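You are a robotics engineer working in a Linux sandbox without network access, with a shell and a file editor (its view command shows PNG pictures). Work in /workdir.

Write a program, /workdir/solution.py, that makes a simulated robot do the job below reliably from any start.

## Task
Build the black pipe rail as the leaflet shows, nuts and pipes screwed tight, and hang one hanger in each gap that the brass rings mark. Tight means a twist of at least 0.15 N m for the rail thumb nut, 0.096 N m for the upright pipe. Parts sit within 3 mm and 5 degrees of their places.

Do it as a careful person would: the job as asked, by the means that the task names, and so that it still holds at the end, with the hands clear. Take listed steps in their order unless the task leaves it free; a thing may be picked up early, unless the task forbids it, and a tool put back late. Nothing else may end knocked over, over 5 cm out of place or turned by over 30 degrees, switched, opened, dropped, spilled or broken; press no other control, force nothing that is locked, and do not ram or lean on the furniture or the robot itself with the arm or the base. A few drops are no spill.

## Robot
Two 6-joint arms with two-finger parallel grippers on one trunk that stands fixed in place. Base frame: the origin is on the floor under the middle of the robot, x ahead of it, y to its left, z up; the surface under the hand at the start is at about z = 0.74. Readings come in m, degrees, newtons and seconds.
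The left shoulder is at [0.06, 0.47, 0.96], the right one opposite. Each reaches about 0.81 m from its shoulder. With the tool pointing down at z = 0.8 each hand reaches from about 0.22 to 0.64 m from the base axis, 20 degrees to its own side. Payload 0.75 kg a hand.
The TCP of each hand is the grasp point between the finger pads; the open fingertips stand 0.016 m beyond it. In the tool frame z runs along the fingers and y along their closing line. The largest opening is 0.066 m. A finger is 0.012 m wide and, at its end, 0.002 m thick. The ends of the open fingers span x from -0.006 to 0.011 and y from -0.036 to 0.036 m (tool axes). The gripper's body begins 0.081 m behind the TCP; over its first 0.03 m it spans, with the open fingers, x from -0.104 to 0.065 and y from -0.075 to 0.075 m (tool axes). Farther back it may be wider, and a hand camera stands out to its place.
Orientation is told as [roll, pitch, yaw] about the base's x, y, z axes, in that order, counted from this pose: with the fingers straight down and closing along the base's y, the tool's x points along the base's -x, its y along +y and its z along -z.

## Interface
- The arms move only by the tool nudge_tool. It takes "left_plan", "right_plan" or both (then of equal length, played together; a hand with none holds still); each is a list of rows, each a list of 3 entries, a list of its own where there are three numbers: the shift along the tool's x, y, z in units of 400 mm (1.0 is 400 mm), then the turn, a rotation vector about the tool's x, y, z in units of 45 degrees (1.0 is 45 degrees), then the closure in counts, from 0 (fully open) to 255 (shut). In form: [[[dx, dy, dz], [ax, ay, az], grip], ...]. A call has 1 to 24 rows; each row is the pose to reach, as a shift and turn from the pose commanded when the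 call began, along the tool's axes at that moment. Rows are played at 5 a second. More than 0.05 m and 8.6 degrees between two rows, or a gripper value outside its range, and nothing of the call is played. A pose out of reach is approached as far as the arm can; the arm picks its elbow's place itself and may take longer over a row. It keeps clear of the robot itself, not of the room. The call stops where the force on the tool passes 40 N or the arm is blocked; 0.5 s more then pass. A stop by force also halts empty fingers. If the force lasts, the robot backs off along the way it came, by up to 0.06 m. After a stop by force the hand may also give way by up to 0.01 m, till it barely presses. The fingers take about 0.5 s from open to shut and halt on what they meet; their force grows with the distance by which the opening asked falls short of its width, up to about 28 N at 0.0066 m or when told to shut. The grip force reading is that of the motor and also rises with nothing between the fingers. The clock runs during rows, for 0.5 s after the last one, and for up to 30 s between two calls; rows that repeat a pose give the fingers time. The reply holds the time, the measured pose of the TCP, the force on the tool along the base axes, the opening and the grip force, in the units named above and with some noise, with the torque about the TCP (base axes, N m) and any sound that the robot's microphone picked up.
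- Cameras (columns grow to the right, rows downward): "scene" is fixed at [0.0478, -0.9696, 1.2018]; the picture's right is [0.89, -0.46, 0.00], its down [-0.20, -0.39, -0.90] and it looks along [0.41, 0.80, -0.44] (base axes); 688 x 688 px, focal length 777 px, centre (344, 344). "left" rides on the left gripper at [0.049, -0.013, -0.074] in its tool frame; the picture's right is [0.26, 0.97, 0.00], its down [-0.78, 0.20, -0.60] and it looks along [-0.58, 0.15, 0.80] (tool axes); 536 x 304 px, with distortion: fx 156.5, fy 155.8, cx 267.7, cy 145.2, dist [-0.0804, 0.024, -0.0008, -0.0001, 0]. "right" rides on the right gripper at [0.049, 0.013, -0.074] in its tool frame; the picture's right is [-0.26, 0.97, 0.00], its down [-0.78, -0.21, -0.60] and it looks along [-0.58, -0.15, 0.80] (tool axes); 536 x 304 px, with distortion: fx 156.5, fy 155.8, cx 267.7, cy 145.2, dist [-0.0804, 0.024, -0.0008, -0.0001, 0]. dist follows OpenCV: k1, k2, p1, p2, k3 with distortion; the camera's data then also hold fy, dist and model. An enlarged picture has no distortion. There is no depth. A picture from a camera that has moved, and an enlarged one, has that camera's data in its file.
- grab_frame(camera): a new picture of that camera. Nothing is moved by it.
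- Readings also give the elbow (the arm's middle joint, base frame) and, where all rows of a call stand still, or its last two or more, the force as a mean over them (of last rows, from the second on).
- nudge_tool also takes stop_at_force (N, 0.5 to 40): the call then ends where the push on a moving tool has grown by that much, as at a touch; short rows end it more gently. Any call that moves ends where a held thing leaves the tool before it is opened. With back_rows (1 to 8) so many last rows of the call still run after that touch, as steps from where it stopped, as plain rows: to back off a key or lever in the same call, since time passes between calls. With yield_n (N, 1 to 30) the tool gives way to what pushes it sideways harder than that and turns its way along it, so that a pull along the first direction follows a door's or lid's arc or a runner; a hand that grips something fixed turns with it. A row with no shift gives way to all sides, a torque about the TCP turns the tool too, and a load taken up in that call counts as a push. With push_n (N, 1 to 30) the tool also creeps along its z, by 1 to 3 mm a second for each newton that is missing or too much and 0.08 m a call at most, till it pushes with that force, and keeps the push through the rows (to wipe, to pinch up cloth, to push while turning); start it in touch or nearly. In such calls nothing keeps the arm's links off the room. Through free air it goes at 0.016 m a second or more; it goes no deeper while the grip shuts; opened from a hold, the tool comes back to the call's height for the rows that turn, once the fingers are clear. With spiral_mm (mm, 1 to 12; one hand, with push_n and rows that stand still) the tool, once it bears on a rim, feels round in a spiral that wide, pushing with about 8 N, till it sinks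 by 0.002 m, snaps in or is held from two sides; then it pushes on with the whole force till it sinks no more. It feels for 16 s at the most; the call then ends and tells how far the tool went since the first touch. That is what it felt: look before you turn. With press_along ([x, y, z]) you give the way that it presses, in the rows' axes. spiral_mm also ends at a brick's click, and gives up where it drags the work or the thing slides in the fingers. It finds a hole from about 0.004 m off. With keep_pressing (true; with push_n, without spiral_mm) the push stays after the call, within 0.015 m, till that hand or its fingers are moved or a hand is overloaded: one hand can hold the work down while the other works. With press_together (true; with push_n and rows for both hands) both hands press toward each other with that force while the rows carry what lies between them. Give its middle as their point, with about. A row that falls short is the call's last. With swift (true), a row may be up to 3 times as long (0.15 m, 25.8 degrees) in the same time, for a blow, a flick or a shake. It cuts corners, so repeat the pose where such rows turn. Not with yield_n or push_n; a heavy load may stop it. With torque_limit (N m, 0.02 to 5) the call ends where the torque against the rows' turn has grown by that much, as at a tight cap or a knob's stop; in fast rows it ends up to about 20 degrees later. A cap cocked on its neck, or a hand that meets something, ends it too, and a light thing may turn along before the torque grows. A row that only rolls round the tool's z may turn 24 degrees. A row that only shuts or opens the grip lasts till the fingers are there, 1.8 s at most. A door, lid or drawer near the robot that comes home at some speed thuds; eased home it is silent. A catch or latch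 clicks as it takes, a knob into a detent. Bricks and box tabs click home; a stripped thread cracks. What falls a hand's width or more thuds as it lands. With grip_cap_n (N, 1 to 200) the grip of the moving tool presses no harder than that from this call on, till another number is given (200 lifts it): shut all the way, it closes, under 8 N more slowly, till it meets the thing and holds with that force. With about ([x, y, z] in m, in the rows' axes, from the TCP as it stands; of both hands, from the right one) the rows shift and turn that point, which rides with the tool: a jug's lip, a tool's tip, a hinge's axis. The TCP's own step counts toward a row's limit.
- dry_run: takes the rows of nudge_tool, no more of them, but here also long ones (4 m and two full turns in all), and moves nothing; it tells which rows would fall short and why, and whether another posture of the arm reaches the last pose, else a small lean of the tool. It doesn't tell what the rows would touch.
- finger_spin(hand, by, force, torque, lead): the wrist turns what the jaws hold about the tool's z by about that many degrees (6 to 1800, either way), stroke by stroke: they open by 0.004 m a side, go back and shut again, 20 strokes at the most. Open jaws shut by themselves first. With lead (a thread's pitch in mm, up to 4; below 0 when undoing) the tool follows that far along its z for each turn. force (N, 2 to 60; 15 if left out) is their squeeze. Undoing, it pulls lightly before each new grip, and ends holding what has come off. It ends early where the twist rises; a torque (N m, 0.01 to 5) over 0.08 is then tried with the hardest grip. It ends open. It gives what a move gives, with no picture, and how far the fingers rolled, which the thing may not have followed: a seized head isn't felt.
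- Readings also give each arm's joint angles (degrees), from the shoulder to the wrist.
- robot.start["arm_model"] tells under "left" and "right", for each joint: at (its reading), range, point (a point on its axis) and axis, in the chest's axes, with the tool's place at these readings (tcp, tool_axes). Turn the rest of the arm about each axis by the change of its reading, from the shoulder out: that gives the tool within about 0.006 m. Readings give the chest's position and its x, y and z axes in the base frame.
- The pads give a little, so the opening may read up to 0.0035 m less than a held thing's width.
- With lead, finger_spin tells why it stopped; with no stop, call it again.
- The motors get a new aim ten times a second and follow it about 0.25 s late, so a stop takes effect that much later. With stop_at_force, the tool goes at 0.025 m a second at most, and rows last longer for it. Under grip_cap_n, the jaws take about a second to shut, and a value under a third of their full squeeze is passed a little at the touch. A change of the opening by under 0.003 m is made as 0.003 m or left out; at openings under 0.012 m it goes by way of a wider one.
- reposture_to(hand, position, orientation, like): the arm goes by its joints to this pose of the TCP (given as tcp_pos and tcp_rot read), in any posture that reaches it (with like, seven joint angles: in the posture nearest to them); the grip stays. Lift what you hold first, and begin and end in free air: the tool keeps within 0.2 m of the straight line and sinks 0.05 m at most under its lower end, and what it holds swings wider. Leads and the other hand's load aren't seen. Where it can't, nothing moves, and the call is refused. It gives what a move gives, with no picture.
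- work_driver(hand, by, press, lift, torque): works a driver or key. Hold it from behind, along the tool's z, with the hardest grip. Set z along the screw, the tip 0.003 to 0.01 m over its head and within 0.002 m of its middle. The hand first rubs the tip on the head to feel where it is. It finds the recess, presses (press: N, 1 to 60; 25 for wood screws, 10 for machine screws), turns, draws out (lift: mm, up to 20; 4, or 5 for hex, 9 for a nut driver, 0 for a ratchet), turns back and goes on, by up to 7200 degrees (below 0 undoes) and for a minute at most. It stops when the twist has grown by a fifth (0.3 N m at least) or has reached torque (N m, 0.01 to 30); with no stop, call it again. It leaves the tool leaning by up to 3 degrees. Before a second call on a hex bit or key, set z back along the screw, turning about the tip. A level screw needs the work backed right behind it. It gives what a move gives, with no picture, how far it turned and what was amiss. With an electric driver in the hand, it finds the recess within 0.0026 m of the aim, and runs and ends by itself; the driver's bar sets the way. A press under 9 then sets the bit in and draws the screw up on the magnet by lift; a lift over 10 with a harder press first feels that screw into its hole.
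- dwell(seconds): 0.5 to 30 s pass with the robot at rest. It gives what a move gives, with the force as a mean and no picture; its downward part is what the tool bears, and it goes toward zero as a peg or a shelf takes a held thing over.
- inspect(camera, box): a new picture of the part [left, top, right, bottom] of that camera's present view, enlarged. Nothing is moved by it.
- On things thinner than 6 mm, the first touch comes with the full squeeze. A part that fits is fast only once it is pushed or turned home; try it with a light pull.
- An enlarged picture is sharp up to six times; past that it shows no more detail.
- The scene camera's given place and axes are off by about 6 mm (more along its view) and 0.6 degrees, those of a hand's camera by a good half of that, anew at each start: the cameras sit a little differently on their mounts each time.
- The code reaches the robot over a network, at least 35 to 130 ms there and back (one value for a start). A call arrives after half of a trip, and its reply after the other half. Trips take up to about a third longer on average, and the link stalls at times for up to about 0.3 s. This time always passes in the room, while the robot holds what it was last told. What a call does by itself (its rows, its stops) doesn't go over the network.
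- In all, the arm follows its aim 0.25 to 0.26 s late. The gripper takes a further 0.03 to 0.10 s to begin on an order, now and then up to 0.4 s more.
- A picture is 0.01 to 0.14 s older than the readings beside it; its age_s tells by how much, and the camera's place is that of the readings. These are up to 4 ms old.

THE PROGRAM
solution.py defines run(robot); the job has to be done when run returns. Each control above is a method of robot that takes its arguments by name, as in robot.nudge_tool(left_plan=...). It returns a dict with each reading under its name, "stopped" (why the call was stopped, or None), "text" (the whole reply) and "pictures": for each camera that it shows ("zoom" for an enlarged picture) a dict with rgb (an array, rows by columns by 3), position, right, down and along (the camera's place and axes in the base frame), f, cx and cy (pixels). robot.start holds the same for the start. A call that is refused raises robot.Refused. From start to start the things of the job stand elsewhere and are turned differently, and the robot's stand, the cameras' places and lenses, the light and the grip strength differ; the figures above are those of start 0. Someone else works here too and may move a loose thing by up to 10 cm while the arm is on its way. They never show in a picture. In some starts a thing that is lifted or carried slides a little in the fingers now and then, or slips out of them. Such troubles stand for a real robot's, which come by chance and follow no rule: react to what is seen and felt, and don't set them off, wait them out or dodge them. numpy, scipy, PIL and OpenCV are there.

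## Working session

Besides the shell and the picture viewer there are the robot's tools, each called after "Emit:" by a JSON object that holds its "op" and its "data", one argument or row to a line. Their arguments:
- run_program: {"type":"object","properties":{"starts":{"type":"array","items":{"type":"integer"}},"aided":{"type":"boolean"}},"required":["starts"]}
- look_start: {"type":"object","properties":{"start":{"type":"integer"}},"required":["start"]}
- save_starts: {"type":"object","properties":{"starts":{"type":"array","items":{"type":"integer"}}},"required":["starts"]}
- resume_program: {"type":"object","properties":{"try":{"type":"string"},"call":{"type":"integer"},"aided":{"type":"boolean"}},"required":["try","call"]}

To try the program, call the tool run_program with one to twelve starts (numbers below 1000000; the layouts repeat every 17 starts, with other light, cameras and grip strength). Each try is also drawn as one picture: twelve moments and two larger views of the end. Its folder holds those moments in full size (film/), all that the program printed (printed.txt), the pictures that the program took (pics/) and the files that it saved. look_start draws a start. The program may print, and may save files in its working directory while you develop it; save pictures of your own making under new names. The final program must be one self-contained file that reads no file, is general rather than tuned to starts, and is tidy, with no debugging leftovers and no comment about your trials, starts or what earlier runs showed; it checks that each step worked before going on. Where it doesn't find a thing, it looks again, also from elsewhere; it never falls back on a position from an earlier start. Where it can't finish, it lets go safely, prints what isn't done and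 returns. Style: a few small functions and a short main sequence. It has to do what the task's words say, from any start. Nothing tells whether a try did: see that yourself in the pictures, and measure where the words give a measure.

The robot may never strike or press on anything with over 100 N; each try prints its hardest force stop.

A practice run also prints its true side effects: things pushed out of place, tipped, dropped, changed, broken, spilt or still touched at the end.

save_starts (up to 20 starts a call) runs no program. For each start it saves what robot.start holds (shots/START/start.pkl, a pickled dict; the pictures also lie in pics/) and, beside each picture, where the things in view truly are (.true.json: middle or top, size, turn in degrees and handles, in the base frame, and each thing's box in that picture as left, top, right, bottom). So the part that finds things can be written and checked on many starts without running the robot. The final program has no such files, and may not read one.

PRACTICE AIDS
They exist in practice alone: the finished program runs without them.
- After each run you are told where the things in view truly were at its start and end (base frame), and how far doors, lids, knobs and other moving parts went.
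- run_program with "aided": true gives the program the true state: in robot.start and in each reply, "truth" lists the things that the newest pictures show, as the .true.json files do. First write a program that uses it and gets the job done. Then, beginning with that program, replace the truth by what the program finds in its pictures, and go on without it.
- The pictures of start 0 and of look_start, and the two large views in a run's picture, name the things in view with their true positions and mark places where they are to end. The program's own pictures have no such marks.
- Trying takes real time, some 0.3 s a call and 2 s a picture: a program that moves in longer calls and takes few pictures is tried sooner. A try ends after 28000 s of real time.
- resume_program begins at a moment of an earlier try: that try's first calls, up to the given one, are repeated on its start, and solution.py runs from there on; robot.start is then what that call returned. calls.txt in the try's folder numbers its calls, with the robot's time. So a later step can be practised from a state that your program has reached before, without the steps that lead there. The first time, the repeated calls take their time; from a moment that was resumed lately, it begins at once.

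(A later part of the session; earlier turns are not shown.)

```bash
cd /workdir/dev; cat see.py drag.py
```

```text
from arm import *

# ---------------------------------------------------------------- finding things

def SEEN(arm,*a): getattr(arm.robot,'seen',lambda *a:0)(*a)  #D
CELL = 2 * MM
AREA = np.stack(np.meshgrid(np.arange(0.16, 0.70, CELL), np.arange(-0.70, 0.50, CELL), indexing="ij"), -1)


def top_view(picture, z):
    """What the picture shows on the level z of the work area, as multiples of the table's colour; NaN where unseen."""
    points = np.dstack([AREA, np.full(AREA.shape[:2], z)])
    colours = cv2.remap(picture.rgb, picture.pixels(points).astype(np.float32), None, cv2.INTER_LINEAR) + 4.0
    seen = picture.shows(points.reshape(-1, 3)).reshape(AREA.shape[:2])
    green = (colours[..., 1] - colours[..., 0])[seen]
    table = np.median(colours[seen][green >= np.percentile(green, 85)], axis=0)
    return np.where(seen[..., None], colours / table, np.nan)


def warmth(colours):
    return (colours[..., 0] - colours[..., 2]) / (colours[..., 0] + colours[..., 2])


def oak(colours):
    return np.clip((warmth(colours) - 0.21) / 0.05, -1, 1)


def brass(colours):
    return np.maximum(warmth(colours) - 0.25, 0) / 0.15


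def black(colours):
    return np.clip((0.6 - colours.max(-1)) / 0.15, -1, 1)


def bare(colours):
    return (colours[..., 0] < 1.07 * colours[..., 1]) & (colours[..., 1] > 0.45)


def lying(length, radius, pitch=90):
    return pose(-length / 2 * MM, 0, radius * MM, pitch=pitch)


# A look is a patch of colour and the parts that it may be, each with the way that it rests and the turns to try.
Look = namedtuple("Look", "cue floor heights size yaws least parts")
ANY_WAY, ROUND, UPRIGHT = range(-90, 90, 5), range(0, 360, 15), pose()
BASE_LOOK = Look(oak, TABLE + BOARD, [0], (0.34, 0.14), ANY_WAY, 0.75, [])
RAIL_LOOK = Look(black, TRAY, [0.028], (0.27, 0.018), ANY_WAY, 0.45, [])
STANDING = [Look(oak, TRAY + 0.014, [0.01], (0.296, 0.044), ANY_WAY, 0.8, [("brace", UPRIGHT, (-2, 0, 2))]),
            Look(black, TRAY, [0.005], (0.066, 0.066), [0], 0.6, [("flange", UPRIGHT, ANY_WAY)]),
            Look(black, TRAY, [0.035, 0.09, 0.145], (0.014, 0.014), [0], 0.6, [("pipe", UPRIGHT, [0])]),
            Look(brass, TRAY, [0.013], (0.02, 0.02), [0], 0.7, [("collar", UPRIGHT, [0]), ("nut", UPRIGHT, [0])])]
FALLEN = [STANDING[0]._replace(floor=TRAY + 0.007, least=0.55),
          Look(black, TRAY, [0.012], (0.066, 0.066), [0], 0.5, [("flange", UPRIGHT, ANY_WAY)]
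               + [("flange", pose(z=0.01, pitch=18) @ pose(yaw=yaw), ROUND) for yaw in range(0, 180, 30)]),
          Look(black, TRAY, [0.008], (0.15, 0.017), ANY_WAY, 0.6, [("pipe", lying(150, 8.4), range(-4, 5, 2))]),
          Look(brass, TRAY, [0.013], (0.02, 0.02), [0], 0.5, STANDING[3].parts
               + [("nut", pose(z=21 * MM, roll=180), [0]), ("nut", lying(21, 11.6), ROUND), ("nut", lying(20, 7.4, 70), ROUND),
                  ("collar", lying(20, 12.85), ROUND)])]


def beyond_box(points, length, width):
    return np.maximum(abs(points[..., 0]) - length / 2, abs(points[..., 1]) - width / 2)


def cells_in(T):
    """The cells of the work area in the frame T."""
    return (AREA - T[:2, 3]) @ T[:2, :2]


def box_sums(values, length, width, yaw):
    """For each cell, the sum of the values under a box round it, in square metres."""
    n = int(np.hypot(length, width) / 2 / CELL)
    near = np.dstack(np.mgrid[-n:n + 1, -n:n + 1]) * CELL @ pose(yaw=yaw)[:2, :2]
    box = np.clip(0.5 - beyond_box(near, length, width) / CELL, 0, 1)
    return cv2.filter2D(values, -1, box * length * width / box.sum(), borderType=cv2.BORDER_REPLICATE)


def standout(values, length, width, yaw, rim=0.024):
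    """For each cell, by how much the values under a box exceed those round the box."""
    inner, outer = (box_sums(values, length + more, width + more, yaw) for more in (0, rim))
    return inner / (length * width) - (outer - inner) / (rim * (length + width + rim))


def spots(picture, look, where=True):
    """Yields the rough poses at which a part's colour stands out, the surest first."""
    levels = [np.nan_to_num(look.cue(top_view(picture, look.floor + height))) for height in look.heights]
    table = np.array([np.min([standout(level, *look.size, yaw) for level in levels], axis=0) for yaw in look.yaws]) * where
    while table.max() > 0.6:
        k, i, j = np.unravel_index(table.argmax(), table.shape)
        T = pose(*AREA[i, j], look.floor, yaw=look.yaws[k])
        yield T
        table[:, beyond_box(cells_in(T), *look.size) < look.size[1] / 2] = 0


def spot_base(picture, work=BASE):
    """The base as one picture shows it, or None."""
    for T in spots(picture, BASE_LOOK):
        T, share = refine([picture], Shape(PLANK.edges, solids=work.solids), T, (15, 15, 15, 3, 3, 3), (12, 8, 6, 4, 3, 2))
        if share > BASE_LOOK.least:
            return T
    return None


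def bare_table(pictures):
    return np.any([bare(top_view(picture, TABLE + 3 * MM)) for picture in pictures], axis=0)


def clutter(pictures, base):
    """1 for each cell where no picture shows the bare table or the base, and the x of the table's near edge."""
    table = bare_table(pictures)
    edge = AREA[np.argmax(table[:, abs(AREA[0, :, 1] + 0.15) < 0.15].mean(1) > 0.35), 0, 0]
    free = table | (beyond_box(cells_in(base), 0.352, 0.152) < 0)
    free = np.where(AREA[..., 0] < edge + 3 * CELL, AREA[..., 0] > max(edge - 0.015, 0.205), free)
    return cv2.morphologyEx(1.0 - free, cv2.MORPH_OPEN, np.ones((5, 5))), edge


def hand_pose(x, y, z, yaw=0.0, tilt=0.0, roll=0.0):
    """The fingers point down, tilted away from the camera's side; at yaw 0 they close along y."""
    return pose(x, y, z, roll, -tilt, yaw) @ DOWN


def views_over(arm, base, aside, lean, count=8):
    """Poses within reach, turned in all sorts of ways, with the camera above the base or that far toward the shoulder."""
    random, views = np.random.default_rng(0), []
    for _ in range(4000):
        leaning = len(views) * 2.4 + random.normal() * 10 * aside
        T = hand_pose(0, 0, 0, random.uniform(-180, 180), lean * np.cos(leaning) - 10, 1.1 * lean * np.sin(leaning))
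        eye = apply(base, [random.uniform(-0.12, 0.12), 0, random.uniform(0.25, 0.31)])
        eye[:2] += random.uniform(0.5, 1) * aside * unit(arm.pivots[0, :2] - eye[:2])
        T[:3, 3] = eye - (T @ arm.mount)[:3, 3]
        ends = apply(inv(T @ arm.mount) @ base, [(0.15, 0, 0), (-0.15, 0, 0)])
        in_view = (abs(ends[:, 0]) < 1.2 * ends[:, 2]) & (abs(ends[:, 1] / ends[:, 2] + 0.45) < 0.4)
        angles = arm.angles_for(T) if in_view.any() and T[0, 3] < 0.54 and T[2, 3] > 0.94 + aside / 8 else None
        if angles is not None and angles[2] > 25 and abs(angles[3]) < 60:
            views.append((angles[5], T))
        if len(views) == count:
            break
    return [T for _, T in sorted(views, key=lambda view: view[0])]


def facing(point, eye):
    """A pose at the point whose z looks at the eye."""
    T = pose(*point)
    T[:3, :3] = Rotation.align_vectors([eye - point], [(0, 0, 1)])[0].as_matrix()
    return T


def sight_ends(arm, work, base):
    """Close pictures of the work's ends, each with the work's pose as the camera has it."""
    whole = arm.look()
    if work is BASE:
        T = spot_base(whole)
    else:
        T = fit([whole], work, base, 50, range(-8, 9, 2), (8, 8, 15, 5, 5, 3), facing(apply(base, (0, 0, 0.04)), whole.camera[:3, 3]))[0]
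    points = np.zeros((0, 3)) if T is None else whole.edges(work, T)[0]
    ends = [points[end * points[:, 0] > 0.07] for end in (1, -1)]
    pictures = [arm.look(apply(T, end), 15 * MM) for end in ends if len(end) > 20]
    if not pictures:
        return []
    T, share = refine(pictures, work, T, (8, 8, 8, 3, 3, 2), (10, 6, 4, 3, 2))
    SEEN(arm,pictures[0],work,T,share)  #D
    return [(picture, inv(picture.camera) @ T) for picture in pictures if share > 0.58]


def sight_fingers(arm):
    """A picture of the open fingers, their edges, and the tool's pose as the camera has it."""
    tips = join(finger(side, arm.gap)[0] for side in (1, -1))
    picture = arm.look(apply(arm.tool, [(0, 0.04, 0.02), (0, -0.04, 0.02), (0, 0, -0.02)]))
    picture.screen = Shape()
    T, share = refine([picture], tips, search([picture], tips, arm.tool, (12, 12, 12), step=0.8), (2, 2, 2, 0.3, 0.3, 0.3))
    SEEN(arm,picture,tips,T,share)  #D
    arm.errors[6:9] += to_vector(inv(T) @ arm.tool)[:3]
    return picture, tips, inv(picture.camera) @ T


def fit_errors(arm, tips, sightings, work, base):
    """Sets the arm's errors so that all pictures agree. Gives the base's pose."""
    pictures = [tips[0]] + [picture for picture, _ in sightings]
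    shapes = [tips[1]] + [work] * len(sightings)
    poses = [tips[0].camera @ tips[2]] + [picture.camera @ T for picture, T in sightings]
    poses[1:] = [T @ pose(yaw=180 * (T[:2, 0] @ base[:2, 0] < 0)) for T in poses[1:]]

    def place(x):
        for picture in pictures:
            picture.camera = arm.camera(picture.angles, x[:12])
        return [arm.chain(tips[0].angles + x[:6])[0]] + [base @ pose(*x[12:15], yaw=x[15])] * len(sightings)

    x = np.zeros(16)
    for reaches in ((300, 30, 8), (6,), (4,), (3,)):
        pairs = [match(*triple, reaches[-1]) for triple in zip(pictures, shapes, poses)]
        weights = np.concatenate([pair[3] for pair in pairs])

        def misses(x):
            return np.concatenate([((picture.pixels(apply(T, points)) - uv) * n).sum(1)
                                   for picture, T, (points, uv, n, _) in zip(pictures, place(x), pairs)])
        for reach in reaches:
            x, cov = adjust(misses, weights, x, np.r_[ERROR_SPREAD, 0.03, 0.03, 1 * MM, 3], reach)
        poses = place(x)
    arm.errors = x[:12]
    e=x[:12].copy(); e[6:]*=np.repeat([1e3,1/DEG],3); print('cal',len(sightings),np.percentile(abs(misses(x))[weights>.5],[50,75,90]).round(2),e.round(2),(x[12:]*[1e3,1e3,1e3,1]).round(1))  #D
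    return poses[1]


def calibrate(arm, work, base, aside=0.0, lean=25):
    """Looks at the work from many sides to learn the arm's errors. Gives the base's pose as this arm has it."""
    sightings, tips = [], None
    for view in views_over(arm, base, aside, lean):
        arm.travel(view, 0.94 + aside / 4)
        tips = tips or sight_fingers(arm)
        sightings += sight_ends(arm, work, base)
    if len(sightings) < 7:
        raise Trouble("the base is not seen well")
    return fit_errors(arm, tips, sightings, work, pose(*base[:2, 3], TABLE + BOARD, yaw=yaw_of(base)))


SURVEY = [(0.36, -0.08, 15), (0.36, -0.28, 15), (0.52, -0.24, -30), (0.44, -0.48, -30), (0.36, -0.40, 15),
          (0.24, -0.52, 105), (0.36, -0.52, 105), (0.48, -0.52, 105), (0.40, -0.12, 105)]


def fit(pictures, shape, guess, span, turns=(0,), spread=(5, 5, 5, 3, 3, 4), pivot=None):
    """The shape's pose within span mm of the guess and the share of its edges found. Span, turns and spread go by the pivot's axes."""
    inner = np.eye(4) if pivot is None else inv(pivot) @ guess
    T = search(pictures, shape.at(inner), guess @ inv(inner), (span, span, 0), turns)
    T, share = refine(pictures, shape.at(inner), T, spread, (10, 6, 4, 3, 2, 2))
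    return T @ inner, share


def sight(arm, shape, guess, span=12, details=None, load=Shape(), **options):
    """Takes a close picture of the shape, or one of each set of points in details, and fits it there."""
    pictures = [arm.look(apply(guess, points), (span + 3) * MM, load) for points in details or [shape.points()]]
    T, share = fit(pictures, shape, guess, span, **options)
    for k,p in enumerate(pictures): SEEN(arm,p,shape,T,share,k+1-len(pictures))  #D
    return T, share


def aboard(base, T, margin=0.0):
    return beyond_box(apply(inv(base), T[:3, 3]), 0.34, 0.14) < margin


def middle_of(name, T):
    return apply(T, SHAPES[name].points().mean(0) * (0, 0, 1))


def inside(shape, name, T):
    return shape.distance(middle_of(name, T)[None]) < 5 * MM


def identify(pictures, look, guess):
    """The part that best fits close pictures of the spot: its share of edges found, its name and its pose."""
    found = []
    for name, rest, turns in look.parts:
        T, share = fit(pictures, SHAPES[name], guess @ rest, 12, turns, (5, 5, 5, 4, 4, 6), guess)
        found.append((share * (abs((T - guess @ rest)[2, 3]) < (0.006 if len(look.heights) > 1 else 0.012)), name, T))
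        if found[-1][0] > 0.75:
            break
    return max(found, key=lambda candidate: candidate[0])


def unknown_spots(picture, look, base, known):
    """Yields the spots near the camera that the shape known() does not account for."""
    eye = picture.camera[:3, 3]
    away = norm(AREA - eye[:2], axis=-1)
    for guess in spots(picture, look, (away < 0.25) & (away > max(look.heights) / 2) & (AREA[..., 0] > 0.2) & (AREA[..., 1] < 0.08)):
        raised = pose(*(base[2, 3] - look.floor) * (eye - guess[:3, 3]) / (eye[2] - look.floor)) @ guess
        guess = raised if aboard(base, raised) and look.cue is not oak else guess
        if not known().hides(apply(guess, [(0, 0, look.heights[0] - 2 * MM)]), eye)[0]:
            yield guess


def close_up(arm, look, guess):
    name, rest, _ = look.parts[0]
    return arm.look(apply(guess @ rest, SHAPES[name].points()), 15 * MM)


def find_base(arm, work, guess):
    """Looks for the base from above, first where it was. Of its two like poses, gives the one nearer to the guess."""
    for x, y, yaw in [(*guess[:2, 3], (yaw_of(guess) + 145) % 180 - 40), (0.38, -0.14, 0), (0.42, -0.16, 105), (0.4, -0.3, 105)]:
        arm.travel(arm.drawn_in(hand_pose(x, y, 1.02, yaw, -5)), 1.02)
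        T = spot_base(arm.look(), work)
        if T is not None:
            T = pose(*T[:2, 3], guess[2, 3], yaw=yaw_of(T) + 180 * (T[:2, 0] @ guess[:2, 0] < 0))
            return level(refine([arm.look(apply(T, PLANK.points()))], work, T, (8, 8, 0.5, 0.05, 0.05, 3), (12, 8, 6, 4, 3, 2))[0])
    raise Trouble("the base is not to be seen")
from see import *

# ---------------------------------------------------------------- planning how to slide the base; a place is its x, y and yaw

STUDS = np.array([(x, y) for x in (-POST, POST) for y in (-STUD, STUD)])
BRACE_ENDS = np.array([(-0.06, 0), (0.06, 0)])


def turned(vectors, yaw):
    c, s = np.cos(yaw * DEG), np.sin(yaw * DEG)
    return np.stack([vectors[..., 0] * c - vectors[..., 1] * s, vectors[..., 0] * s + vectors[..., 1] * c], -1)


def overreach(places, arm, points, reach, yaws, edge):
    """By how many metres the base at these places would be out of reach, turned away, too near, or have feet off the table."""
    yaw = (places[:, 2] + 90) % 180 - 90
    over = [norm(places[:, :2] + turned(np.array(point), yaw) - arm.pivots[0, :2], axis=1) - reach for point in points]
    post = places[:, 0] - POST * np.cos(yaw * DEG)
    foot = post - 0.018 - 0.045 * abs(np.sin(yaw * DEG))
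    over += [0.003 * (yaws[0] - yaw), 0.003 * (yaw - yaws[1]), 0.265 - post, 3 * (edge + 0.016 - foot)]
    return np.maximum(over, 0).sum(0)


def trailed(places, moves):
    """Where the base comes to lie by the moves, each a point of the base and the shift of that point."""
    lever, shifts = turned(moves[:, :2], places[:, 2]), moves[:, 2:]
    swing = lever[:, 0] * shifts[:, 1] - lever[:, 1] * shifts[:, 0]
    yaw = places[:, 2] + swing / (0.145 ** 2 + (lever ** 2).sum(1)) / DEG
    return np.c_[places[:, :2] + lever + shifts - turned(moves[:, :2], yaw), yaw]


def plan_slide(obstacles, base, handles, shoulder, reach, misplaced):
    """The moves by the handles that leave the base least misplaced, brush few things and stretch the arm little beyond reach."""
    brushed = np.array([box_sums(obstacles, 0.34, 0.14, yaw) + 0.1 * box_sums(obstacles, 0.37, 0.17, yaw)
                        for yaw in range(0, 180, 2)], np.float32)

    def toll(places):
        i, j = np.clip((places[:, :2] - AREA[0, 0]) / CELL + 0.5, 0, np.array(obstacles.shape) - 1).astype(int).T
        return 1 + 3e4 * brushed[np.round(places[:, 2] / 2).astype(int) % 90, i, j]
    moves = np.array([(*handle, *turned(np.array([0.016, 0]), way)) for handle in handles for way in range(0, 360, 30)])
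    places, spent, plans = np.array([[*base[:2, 3], yaw_of(base)]]), np.zeros(1), np.zeros((1, 0), int)
    best = (np.inf, [])
    for _ in range(40):
        total = spent + 2e4 * misplaced(places) + 30 * toll(places)
        best = min(best, (total.min(), list(plans[total.argmin()])))
        kept = np.argsort(total)[:2500]
        before, move = np.repeat(kept, len(moves)), np.tile(np.arange(len(moves)), len(kept))
        grip = places[before, :2] + turned(moves[move, :2], places[before, 2]) - shoulder
        places, stretch = trailed(places[before], moves[move]), np.maximum(norm(grip, axis=1), norm(grip + moves[move, 2:], axis=1))
        change = np.minimum(600 * norm(moves[plans[before, -1]] - moves[move], axis=1), 25) if plans.size else 120
        spent = spent[before] + toll(places) + change + (75 * np.maximum(stretch - reach, 0)) ** 3
        order = np.argsort(spent)
        cells = np.round(np.c_[places / (0.008, 0.008, 4), move // 12][order]) @ (1, 1e3, 1e6, 1e9)
        kept = order[np.unique(cells, return_index=True)[1]]
        places, spent, plans = places[kept], spent[kept], np.c_[plans[before[kept]], move[kept]]
    return moves[best[1]]


def first_pull(base, plan):
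    """The base's poses along as much of the plan as one grip can do, and a little further, since the soft arm trails."""
    moves = plan[np.cumsum(norm(plan - plan[0], axis=1) > 0.0165) == 0][:7]
    places = [np.array([[*base[:2, 3], yaw_of(base)]])]
    for move in np.r_[moves, moves[-1:] * (1, 1, 0.4, 0.4)]:
        places.append(trailed(places[-1], move[None]))
    return [pose(x, y, base[2, 3], yaw=yaw) for x, y, yaw in np.concatenate(places)]


def stud_holds(arm, path, stud):
    """The tool's poses that take a stud along the path: the fingers close along the pull and lean as far as the reach needs."""
    points = np.array([apply(T, (*stud, 0)) for T in path])
    stretch = norm(points[:, :2] - arm.pivots[0, :2], axis=1).max()
    tilt, heading = np.arcsin(np.clip((stretch - 0.53) / 0.21, 0, 0.6)) / DEG, arm.heading(points[0])
    turn = (np.arctan2(*(points[-1] - points[0])[1::-1]) / DEG - heading) % 180 - 90
    hand = hand_pose(0, 0, (13 + tilt / 6) * MM, heading, tilt) @ pose(yaw=-turn) @ pose(-3 * MM, 0, -10 * MM)
    return [pose(*point) @ hand for point in points]


def brace_holds(arm, path, end):
    """The tool's poses that take the brace along the path, with the hand's long side toward the farther pipe."""
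    return [T @ hand_pose(end[0] / 2, 0, 54 * MM, 180 * (end[0] > 0)) for T in path]


def pull(arm, holds, opening):
    """Grips at the first pose and moves through the others, higher outward since the soft arm sinks. Tells whether the grip held."""
    outward = unit(holds[-1][:2, 3] - holds[0][:2, 3]) @ unit(holds[0][:2, 3] - arm.pivots[0, :2])
    arm.grip(opening)
    arm.travel(arm.drawn_in(above(holds[0], 40)), 0.96)
    arm.arrive(holds[0], (1.5, 2, 3))
    if arm.grip(0) > 3:
        g=arm.gap  #D
        arm.follow([arm.reaching(above(hold, 5 * outward), arm.angles) for hold in holds[1:]], may_stop=True)
        print('  pulled',((arm.tool-holds[-1])[:3,3]*1e3).round(),arm.force,'gap',g,arm.gap)  #D
    held = arm.gap > 3 * MM
    arm.grip(opening, leading=0)
    arm.move(arm.drawn_in(above(arm.tool, 40)))
    arm.grip(OPEN)
    return held
```

```bash
cd /workdir; sed -n 1,16p runs/054_start172/out.txt | cut -c1-260; echo ...; sed -n 100,125p runs/054_start172/out.txt | cut -c1-260; ls runs/054_start172 runs/054_start172/film | head -50; cat dev/fs.py dev/showlog.py
```

```text
>> 0 finding the base
cal 10 [0.2  0.36 0.58] [ 0.36 -0.23  0.77  0.8  -0.85  0.25 -6.37 -3.15  4.64 -0.02 -0.03  0.08] [ 4.2 -0.6 -1.9 -0.6]
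survey b(469,-559) c(533,-400) c(502,-451) f(420,-395) f(420,-487) n(344,-272) n(347,-489) n(342,-421) n(329,-336) p(583,-395) p(585,-484)
== 00: call 123 t=115 cpu=37 23:27
>> 1 sliding the base within the right hand's reach
base [ 0.49 -0.14] 106 off 0.263 plan 111111333333333333333333
  pulled [-8.  8. -2.] [-14.5  -5.1  -0.8] gap 0.0072 0.0068
base [ 0.54 -0.13] 124 off 0.270 plan 333333333333333333
  pulled [ 9. -3. -4.] [10.2  6.7 -4.1] gap 0.0072 0.0068
base [ 0.47 -0.14] 147 off 0.120 plan 333333333333
take nut [ 342.2 -260.6  740.1] [-1.9 12.4  0.   0.   0.   0. ] 0.01 tilt 0
TROUBLE call 161 Trouble('the nut is no longer where it was') take < slide < slide_to_right_hand
survey b(469,-559) c(533,-400) c(502,-450) f(419,-395) f(420,-488) n(326,-333) n(347,-489) n(342,-421) n(357,-177 -1.0) p(583,-394) p(585,-484)
base [ 0.47 -0.14] 147 off 0.120 plan 3333333333333
  pulled [-4.  5. -6.] [ 3.2  8.7 -5.8] gap 0.0053 0.0053
base [ 0.47 -0.21] 169 off 0.065 plan 33333
...
  regrip 0.74 [0.7 0.1 0.4][-0.4 -0.5  1.8] free 0.08
  regrip 0.75 [0.6 0.3 0.2][-0.3 -0.7  1. ] free 0.05
  regrip 0.73 [0.9 0.6 0.1][-0.7 -0.2  0.5]   ! 835 row 16 T
[0.33, 0.3, 0.28, 0.29, 0.3]
  regrip 0.82 [0.8 0.  0.4][ 0.3  1.  -0.5] [0.16, 0.08, 0.21, 0.3]
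nut [ 0.3  0.4  0.2 -0.1 -0.2  0. ] 0.85 drift [ 0.   0.1 -0.5]
== 06: call 860 t=1184 cpu=108 23:47
>> 7 a thumb nut
take nut [ 309.3 -249.2  758.4] [ 3.5  1.   0.2  0.4  0.1 -4. ] 0.18 tilt 0
TROUBLE call 867 Trouble('the nut is no longer where it was') take < fetch < put < fit_part
survey b(470,-561) c(531,-402) c(501,-453) n(325,-339 -1.0) p(581,-395) p(583,-485)
take nut [ 325.9 -339.3  759.5] [-0.  -0.4 -0.5 -0.1 -0.   0. ] 0.61 tilt 0
  lower 21.6 left 21.4 owed 3.3 dF 14.9 [ 0.5 21.4  0.3]
  lower 21.2 left 21.3 owed 3.6 dF 6.7 [ 1.5 21.3  0.5]
TROUBLE call 989 Trouble('the fingers do not get round the nut') take < fetch < put < fit_part
survey b(470,-561) c(531,-401) c(501,-453) n(325,-339 -1.0) p(581,-396) p(579,-484)
take nut [ 325.6 -339.3  759.4] [-0.3 -0.5  0.5  1.   0.   0. ] 0.57 tilt 0
  lower 21.6 left 21.1 owed 3.0 dF 11.9 [ 0.3 21.1  0.2]
  lower 21.3 left 21.0 owed 6.4 dF 16.5 [ 2.8 21.   0.6]
TROUBLE call 1113 Trouble('the fingers do not get round the nut') take < fetch < put < fit_part
survey b(470,-562) c(531,-401) c(501,-453) n(325,-339 -1.0) p(581,-396) p(584,-485)
take nut [ 325.7 -339.4  759.4] [-0.3 -0.4  0.4 -0.  -0.1  4. ] 0.62 tilt 0
TROUBLE call 1228 Trouble('the right hand does not reach [ 0.33 -0.34  0.78]') reaching < arrive < take < fetch < put < fit_part
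FAILED 7 a thumb nut
runs/054_start172:
calls.txt
film
film.png
fits
fits.txt
log.pkl
out.txt
pics
printed.txt
solution.py
state_00.pkl
state_01.pkl
state_02.pkl
state_03.pkl
state_04.pkl
state_05.pkl
state_06.pkl

runs/054_start172/film:
00_0s.png
01_51s.png
02_97s.png
03_144s.png
04_228s.png
05_351s.png
06_535s.png
07_704s.png
08_880s.png
09_1027s.png
10_1268s.png
11_1531s.png
"""sheet of fit pictures: fs.py RUN n n n"""
import sys,glob,cv2,numpy as np,os
from dbg import sheet
ims=[]; run=None; W=int(os.environ.get('W',450))
for a in sys.argv[1:]:
    if '_' in a: run=glob.glob('/workdir/runs/'+a+'*')[0]; F=sorted(glob.glob(run+'/fits/*.jpg'),key=lambda f:int(os.path.basename(f)[:-4])); continue
    f=F[int(a)] if a[0]=='-' else glob.glob(run+'/pics/*%03d*.png'%int(a[1:]))[0] if a[0]=='p' else f'{run}/fits/{a}.jpg'
    im=cv2.imread(f)[...,::-1]; s=W/max(im.shape); ims.append(cv2.resize(im,None,fx=s,fy=s,interpolation=cv2.INTER_AREA))
if os.path.exists('/workdir/tmp/a.png'): os.remove('/workdir/tmp/a.png')
sheet(ims,min(len(ims),int(os.environ.get('C',3))))
import pickle,sys,glob,numpy as np
run=glob.glob('/workdir/runs/'+sys.argv[1]+'*')[0]; a,b=int(sys.argv[2]),int(sys.argv[3]); side=sys.argv[4] if len(sys.argv)>4 else 'right'
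L=pickle.load(open(run+'/log.pkl','rb')); off=int(open(run+'/off').read()) if glob.glob(run+'/off') else 0
for k,(n,kw,r,tag) in enumerate(L):
    if a<=k+off<=b and side+'_tcp_pos' in r:
        p=kw.get(side+'_plan'); e='%d rows '%len(p)+' '.join('%.1f'%(400*v) for v in p[-1][0]) if p else n
        print(k+off,e,'|',*(np.array(r[side+'_tcp_pos'])*1e3).round(1),'F',*r[side+'_force'],'M',*r[side+'_moment'],'g',r[side+'_finger_gap'],(r['stopped'] or '')[:50])
```

```bash
cd /workdir; cat runs/054_start172/printed.txt | cut -c1-400 | tail -30; sed -n 16,32p runs/054_start172/out.txt | cut -c1-250; tail -25 runs/054_start172/fits.txt; cat dev/parts.py
```

```text
FAILED 7 a thumb nut
base [ 0.47 -0.21] 169 off 0.065 plan 33333
take nut [ 326.8 -338.5  740. ] [-0.2 -4.1 -6.4 -3.2 -0.6  0. ] 0.82 tilt 0
  lower 16.3 left -0.1 owed -0.3 dF 4.7 [2.3 0.1 0.5]
  lower 6.8 left 3.0 owed 3.2 dF 6.7 [0.8 3.  0.3]
  pulled [ 0.  2. -4.] [  6.2   7.7 -10.2] gap 0.0053 0.0053
base [ 0.43 -0.25] -176 off 0.000 plan 
== 01: call 320 t=371 cpu=95 23:32
>> 2 a flange
take flange [ 418.5 -398.7  742.2] [ 2.8 -1.3 -0.7  0.  -0.3  0.9] 0.77 tilt 0
  lower 11.6 left -0.4 owed -0.2 dF -0.8 [0.6 0.4 0.3]
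   flange -3.8 0.67 0.75
  inhand [-0.2 -0.  -4.1 -0.   0.  -3.9] 0.67 0.027
  at [ 0.1 -0.3 22.5 -0.2  0.2 -0.1]
  lower 8.5 left -0.5 owed -1.8 dF -1.5 [0.9 0.5 0.2]
   flange -0.3 0.71 0.73
  inhand [-0.3 -0.  -0.  -0.1  0.9 -0.3] 0.71 0.027
  in [ 0.5  0.8 13.2  0.1  0.6 -0.3]
1179 200 [ 226.3 -544.6  743.8] 0.08
1180 52 [ 575.3 -395.8  740.9] 0.69
1181 52 [ 581.3 -484.9  741.9] 0.71
1182 52 [ 526.5 -398.3  744.3] 0.25
1183 136 [ 326.1 -339.7  741.3] 0.56
1187 200 [ 221.9 -372.5  745.6] 0.18
1188 128 [ 324.2 -349.   744.2] 0.42
1192 232 [ 411.3 -313.   758.8] 0.20
1193 200 [ 225.8 -576.7  743.2] 0.06
1194 200 [ 224.7 -395.   744.7] 0.14
1195 200 [ 540.6 -688.3  744. ] 0.05
1196 128 [ 501.3 -453.8  743.3] 0.74
1200 232 [ 449.1 -314.5  758.2] 0.17
1201 200 [ 230.  -575.6  744.1] 0.05
1202 200 [ 695.1 -686.3  744. ] 0.11
1203 136 [ 327.6 -341.1  741.1] 0.47
1207 232 [ 390.4 -189.   759. ] 0.14
1208 200 [ 223.2 -164.1  744.1] 0.04
1209 200 [220.4  25.  743.6] 0.04
1210 200 [ 221.7 -241.4  744. ] 0.03
1215 136 [ 335.1 -302.   764. ] 0.33
1216 136 [ 335.1 -302.   764. ] 0.33
1221 136 [ 326.  -339.7  759.8] 0.62
1222 136 [ 326.  -339.7  759.8] 0.62
1228 136 [ 325.7 -339.4  759.4] 0.62
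from geo import *

# ---------------------------------------------------------------- the parts, each with its origin under its middle

TABLE = 0.74
TRAY = 0.744
TRAY_RIM = 0.753
BOARD = 0.021
SEAT = 0.0012
THREAD = 0.0045
POST = 0.125
STUD = 0.028


def finger(side, gap):
    """One finger in the tool frame: the edges near its tip and its bulk."""
    def out(points):
        return [(x, side * (y + gap / 2 / MM), z) for x, y, z in points]
    blade = [(9.2, -0.3, 17), (-2.3, -0.3, 17), (9.2, 3, 17), (-2.3, 3, 17), (20, 4, -36), (20, 26, -36),
             (-29, 6, -58), (-29, 34, -58)]
    root = [(x, y, z) for x, z in ((20, -36), (29, -48), (29, -58), (24, -80), (-29, -80), (-29, -58)) for y in (6, 35)]
    edges = line(*out([(8.2, 0, 16), (-1.6, 0, 16), (-14.3, 3.4, -20)]), step=2) + line(*out([(8.2, 2.3, 16), (15.6, 17.5, -20)]))
    return edges, solid(out(blade)) + solid(out(root))


def fingers(gap):
    return finger(1, gap)[1] + finger(-1, gap)[1]


def stud(x, y):
    return rod(3, 0, 20, x, y, n=8) + circle(2, 22.2, x, y, n=12)


PLANK = plank(339.4, 139.4, 20, step=6)
BASE = PLANK + join(stud(x, y) for x in (-125, 125) for y in (-28, 28))
FLANGE = (circle(38, 0) + circle(38, 5) + rod(38, 0, 5, n=2) + rod(13.9, 5, 17, n=4) + circle(13.9, 17, n=32)
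          + circle(10.15, 17, n=32) + circle(3.55, 5, 0, 28, n=20) + circle(3.55, 5, 0, -28, n=20))
NUT = (circle(11.6, 21) + circle(3.3, 21, n=24) + rod(11.6, 10, 21, n=5) + circle(11.6, 10, n=32) + rod(7.9, 0, 10, n=4)
       + circle(7.9, 0, n=20) + circle(3.3, 0, n=12))
COLLAR = circle(12.85, 20) + circle(9.2, 20) + rod(12.85, 0, 20) + circle(12.85, 0, n=32)
PIPE = rod(8.4, 1.5, 148, n=30) + circle(6.9, 150, n=32) + circle(8.4, 1.5, n=20)
BRACE = (plank(295.7, 44, 10, step=5) + circle(9.6, 0, 125) + circle(9.6, 0, -125)).at(pose(z=10 * MM))
SHAPES = {"flange": FLANGE, "nut": NUT, "pipe": PIPE, "collar": COLLAR, "brace": BRACE}
PALM = solid([(x, y, z) for x in (-104, 65) for y in (-75, 75) for z in (-81, -300)])
CAMERA = solid([(x, y, z) for x in (25, 75) for y in (-38, 38) for z in (-62, -100)])


def band(r, z0, z1, x=0):
    return rod(r, z0, z1, x, n=(z1 - z0 + 1) // 2) + circle(r, z0, x, n=24) + circle(r, z1, x, n=24)


RINGS = join(band(10.3, z - 1, z + 1) for z in range(-64, 65, 32))
TUBE = rod(8.4, -98, 98, n=50) + RINGS + join(band(13, z, z + 6) for z in (-104, 98)) + rod(11.4, -117, -104) + rod(11.4, 104, 117)
RAIL = TUBE.at(pose(z=28 * MM, pitch=90)) + band(13.8, 0, 14, 125) + band(13.8, 0, 14, -125)

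ARC = np.linspace(-38, 180, 11) * DEG
BOW = strip([(-5, 49), (-69, 21), (-75, 14), (-75, 0), (75, 0), (75, 14), (69, 21), (5, 49)],
            [(0, 41), (-66, 14), (-68, 12), (-68, 6), (68, 6), (68, 12), (66, 14), (0, 41)], 5)
HOOK = strip([(5, 49), (3, 59.5), *zip(18 * np.cos(ARC), 87 + 18 * np.sin(ARC))],
             [(-5, 49), (-3, 63), *zip(12.5 * np.cos(ARC), 87 + 12.5 * np.sin(ARC))], 5)
HANGER = (BOW + HOOK).at(pose(roll=90))
```

View /workdir/runs/054_start172/film.png

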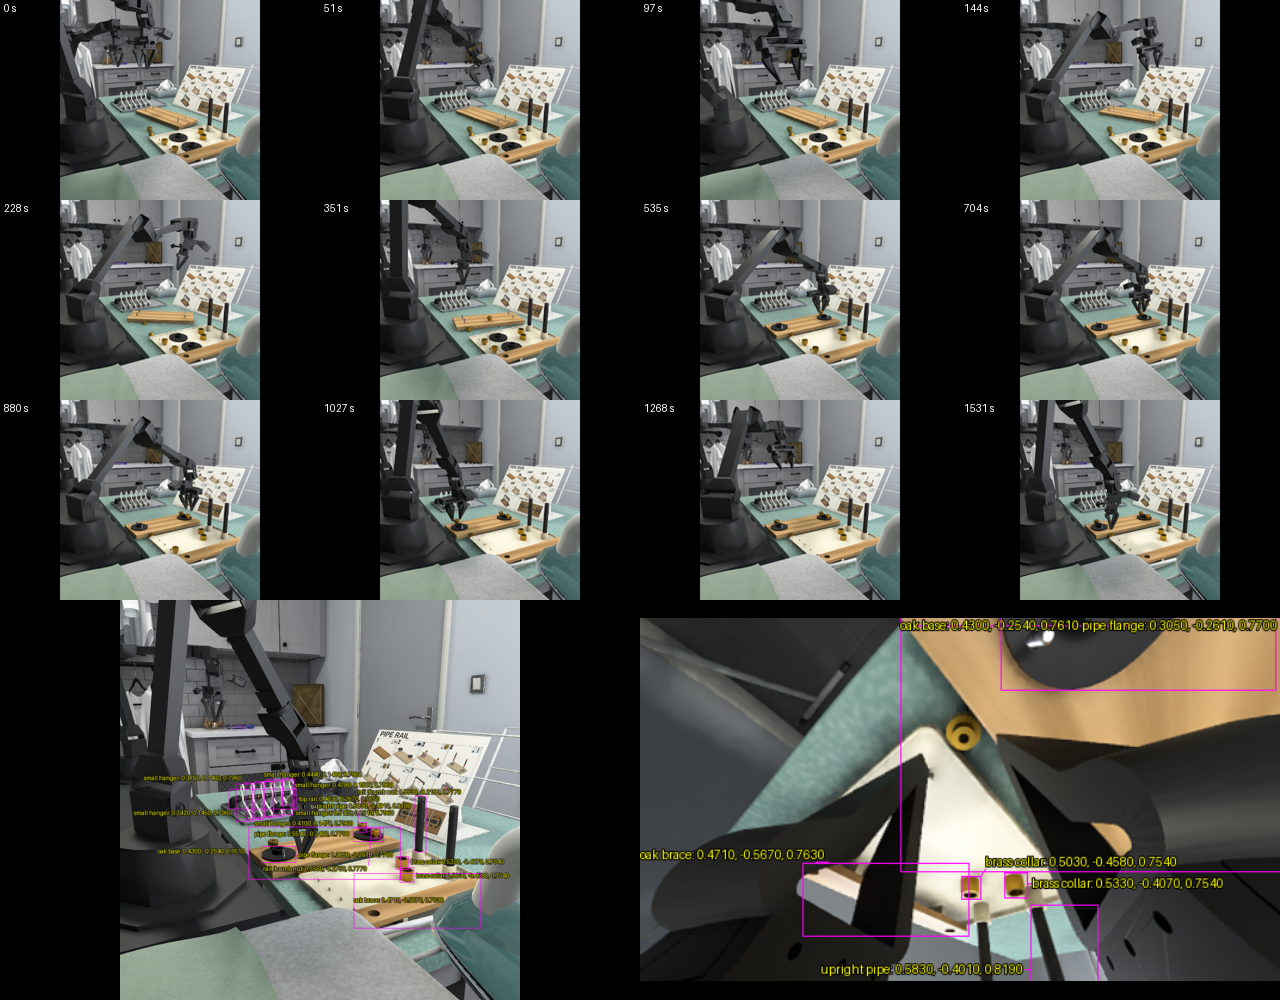

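```bash
cd /workdir; sed -n 140,190p runs/054_start176/out.txt | cut -c1-230; grep -n "survey" runs/054_start176/out.txt | head -3 | cut -c1-250
```

```text
  post [ 0.4  1.1 -1.5 -0.1 -0.1  0.2] 0.75
nut [-0.1 -0.5  0.4 -0.6  0.1 -0. ] 0.85 drift [-1.3  2.6 -1. ]
== 07: call 876 t=1214 cpu=68 23:49
>> 8 a pipe
take pipe [ 577.5 -408.4  747.2] [ 0.3  3.6  2.7  1.1 -0.4  0.1] 0.64 tilt 0
  lower 33.7 left -2.2 owed -2.4 dF -1.4 [1.7 2.2 0.5]
  inhand [ 1.6 -0.3 -2.1 -0.1 -0.6 -0. ] 0.86 0.0161
  post [-0.5 -0.1  2.3 -0.1 -0.  -0.1] 0.78
  at [ 0.3 -0.4 12.6 -0.3 -0.2  0.1]
  lower 8.6 left 0.0 owed -1.6 dF -2.1 [0.5 0.  0.4]
  in [-1.1 -0.2  3.6 -0.1  0.1 -0. ]
  regrip 0.82 [0.9 0.8 0.4][0.3 0.4 3.6] free 0.1
  regrip 0.82 [0.4 0.4 0.3][1.  0.3 3.5] free 0.15
  regrip 0.81 [0.2 0.5 0.2][1.3 0.5 2.7] free 0.1
  regrip 0.79 [0.1 0.2 0.3][1.8 0.7 1.9]   ! 957 row 19 T
[0.26, 0.22, 0.2, 0.26, 0.28, 0.23]
  regrip 0.80 [0.7 0.3 0.2][ 0.9 -0.3  1.3] [0.24, 0.26, 0.28, 0.18]
  post [ 1.   1.1 -0.1 -0.1 -0.   0.3] 0.80
pipe [-0.6 -1.2  1.4 -0.1 -0.2 -0. ] 0.80 drift [-0.7  3.  -0.8]
== 08: call 984 t=1353 cpu=71 23:51
>> 9 a pipe
take pipe [ 577.4 -498.3  747. ] [-4.9  0.6  2.   0.3  1.3  0. ] 0.65 tilt 0
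  lower 34.1 left -1.7 owed -0.4 dF -0.8 [0.7 1.7 0.1]
  inhand [ 4.2  0.1 -3.2  0.1 -1.6  0. ] 0.64 0.0161
  at [-0.8 -0.1 11.5 -0.1  0.2 -0.1]
  lower 7.5 left 4.2 owed 6.2 dF 9.4 [1.8 4.2 0.9]
  inhand [-13.4   0.2   6.6   0.2   3.5   0. ] 0.42 0.0161
  in [-9.  -0.1 14.2  0.   2.5  0. ]
  inhand [-2.1  1.2  6.6  0.3 -0.4 -0.1] 0.49 0.0161
  post [-8.2  3.7  6.9 -0.   0.   0.4] 0.38
  post [-8.2  3.7  6.9 -0.   0.   0.4] 0.38
TROUBLE call 1040 Trouble('the base is not where it was') refit_base < enter < put < fit_part
  ! 1048 row 1 (right hand): the held thing left the tool
TROUBLE call 1048 Trouble('stopped in row 1 (right hand): the held thing left the tool') play < follow < move < travel < fit_part
survey b(453,-572) c(501,-500) c(529,-444)
survey b(453,-572) c(501,-500) c(529,-444)
survey b(453,-572) c(501,-500) c(529,-444)
  post [-5.4 -5.  -0.3  0.   0.   0.2] 0.13
  post [ -3.7 -33.9   0.4  -0.   -0.    3.6] 0.18
TROUBLE call 1764 Trouble('the base is not where it was') refit_base < part_at < fit_part
survey b(454,-572) c(502,-500) c(531,-446)
survey b(454,-572) c(502,-500) c(531,-446)
survey b(454,-572) c(502,-500) c(531,-446)
  post [-4.7  3.   0.3 -0.  -0.  -1.1] 0.26
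  post [-4.1  5.2 -0.   0.  -0.   0.1] 0.19
TROUBLE call 2420 Trouble('the base is not where it was') refit_base < part_at < fit_part
FAILED 9 a pipe
3:survey b(461,-571) c(502,-499) c(531,-445) f(412,-409) f(412,-501) n(335,-390) n(335,-434) n(335,-477) n(335,-520) p(577,-412) p(582,-498)
174:survey b(453,-572) c(501,-500) c(529,-444)
175:survey b(453,-572) c(501,-500) c(529,-444)
```

View /workdir/runs/054_start176/film.png

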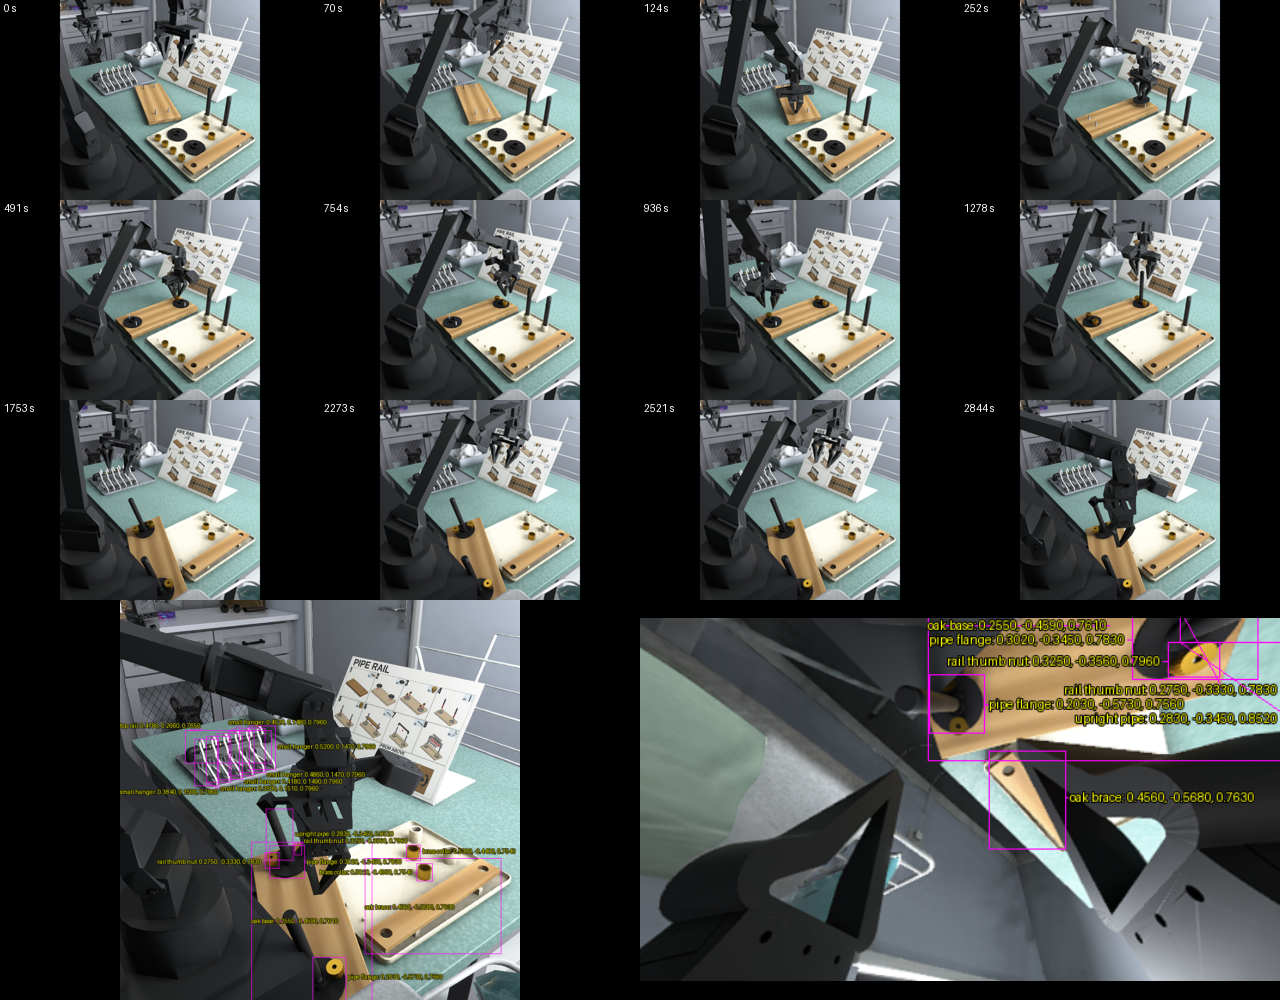

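```bash
cd /workdir/dev; python showlog.py 054_start176 1012 1050 | cut -c1-170; grep -n "" ../runs/054_start176/fits.txt | awk '{split($1,a,":"); if (a[2]>=1005 && a[2]<=1045) print}'
```

```text
1012 dwell | 377.3 -266.2 937.9 F -7.2 -3.5 -2.6 M 0.02 -0.15 -0.08 g 0.0161 
1016 3 rows 44.6 59.1 -10.2 | 309.8 -251.0 944.6 F 5.5 4.8 -1.4 M -0.1 -0.01 0.17 g 0.0161 
1017 5 rows 2.9 1.5 35.8 | 307.5 -249.3 924.2 F -0.8 -2.1 17.4 M -0.12 0.21 0.05 g 0.0165 
1018 5 rows 1.3 -0.2 6.6 | 306.3 -252.9 917.0 F -1.3 -3.1 17.3 M -0.19 0.25 0.06 g 0.0165 
1019 5 rows -0.9 0.8 -0.4 | 303.2 -251.1 914.7 F -1.4 -1.6 15.1 M -0.21 0.29 0.09 g 0.0165 
1020 5 rows -1.2 -0.7 -1.2 | 303.0 -251.4 914.4 F -3.3 -2.7 14.9 M -0.22 0.38 0.07 g 0.0161 
1021 5 rows -1.3 -0.7 -1.4 | 303.6 -249.5 914.6 F -3.5 -0.6 14.4 M -0.25 0.28 0.0 g 0.0161 
1022 5 rows -0.6 -1.1 -1.2 | 303.6 -249.8 914.9 F -4.9 -1.6 13.4 M -0.2 0.35 0.07 g 0.0161 
1023 5 rows -0.7 -1.0 -1.1 | 303.6 -249.7 915.2 F -4.8 -2.0 10.9 M -0.12 0.24 0.05 g 0.0161 
1024 5 rows -0.7 -1.0 -1.0 | 303.9 -249.8 915.4 F -5.6 -1.0 9.8 M -0.09 0.25 0.05 g 0.0161 
1025 5 rows -0.6 -0.9 -0.9 | 305.7 -249.7 915.7 F -2.6 1.1 9.5 M -0.15 0.3 0.07 g 0.0161 
1026 5 rows -0.1 -0.5 -0.8 | 306.3 -250.2 916.0 F -3.1 -0.6 9.6 M -0.14 0.29 0.03 g 0.0161 
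1027 5 rows -0.0 -0.2 -0.7 | 306.5 -250.4 916.4 F -4.8 -0.8 7.3 M -0.03 0.3 0.07 g 0.0161 
1028 5 rows -0.0 -0.1 -0.5 | 306.2 -250.6 916.7 F -4.9 -1.8 6.7 M -0.13 0.31 -0.02 g 0.0161 
1029 1 rows -0.5 2.8 3.5 | 306.3 -250.5 916.7 F -4.0 -2.6 13.7 M -0.31 0.36 -0.05 g 0.0161 
1030 1 rows -0.4 -0.1 3.5 | 307.0 -249.9 915.4 F -5.3 -2.9 15.1 M -0.31 0.3 -0.14 g 0.0163 
1031 1 rows 0.6 -0.1 3.5 | 307.9 -249.1 913.3 F -4.8 -1.8 16.1 M -0.24 0.33 -0.16 g 0.0165 
1032 dwell | 308.0 -249.0 913.1 F -4.7 -2.7 16.3 M -0.26 0.32 -0.18 g 0.0161 
1035 1 rows -3.3 -1.0 -38.7 | 309.2 -252.4 927.4 F 3.2 1.0 -16.1 M 0.3 0.09 0.09 g 0.0163 
1036 1 rows 0.9 3.6 5.8 | 308.3 -247.8 927.2 F 5.8 5.9 -7.4 M -0.05 0.12 0.09 g 0.0163 
1037 dwell | 307.9 -247.1 926.6 F 6.4 5.6 -8.2 M -0.06 0.11 0.05 g 0.0161 
1041 nudge_tool | 307.8 -247.0 926.6 F 6.0 4.5 -9.9 M -0.04 0.13 0.01 g 0.0161 
1042 nudge_tool | 307.7 -246.9 926.6 F 4.5 4.6 -9.1 M 0.02 0.07 0.01 g 0.0161 
1043 nudge_tool | 307.7 -246.9 926.7 F 5.4 4.6 -9.5 M 0.01 0.11 0.02 g 0.0161 
1044 nudge_tool | 307.7 -246.9 926.7 F 4.1 4.7 -10.2 M 0.02 0.14 0.01 g 0.0161 
1045 5 rows -3.8 -1.9 -119.2 | 306.0 -247.9 1036.5 F 1.1 1.6 -18.1 M 0.24 0.07 -0.14 g 0.0174 
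1046 9 rows 169.5 -188.2 2.7 | 296.9 -496.7 1039.8 F -6.1 0.3 -12.2 M -0.17 -0.11 0.04 g 0.0198 
1048 9 rows 1.3 252.5 77.1 | 300.9 -493.0 1044.7 F 2.0 -1.1 1.3 M -0.06 0.07 -0.05 g 0.0 stopped in row 1 (right hand): the held thing left
1049 nudge_tool | 300.9 -493.0 1044.6 F 2.3 -0.4 1.9 M -0.05 0.08 -0.08 g 0.0 
1050 nudge_tool | 300.8 -492.9 1044.6 F 1.9 0.3 1.0 M -0.04 0.07 -0.09 g 0.0 
150:1014 52 [ 382.2 -268.2  802.4] 0.64
151:1015 52 [ 382.2 -268.2  802.4] 0.64
152:1014 1204 [ 434.2 -259.4  761.9] 0.78
153:1015 1204 [ 434.2 -259.4  761.9] 0.78
154:1033 52 [ 302.8 -259.8  783.3] 0.42
155:1034 52 [ 302.8 -259.8  783.3] 0.42
156:1039 52 [ 302.9 -256.   803.4] 0.49
157:1040 52 [ 302.9 -256.   803.4] 0.49
158:1040 1204 [ 425.7 -261.4  768.8] 0.38
159:1040 1204 [ 425.7 -261.4  768.8] 0.38
```

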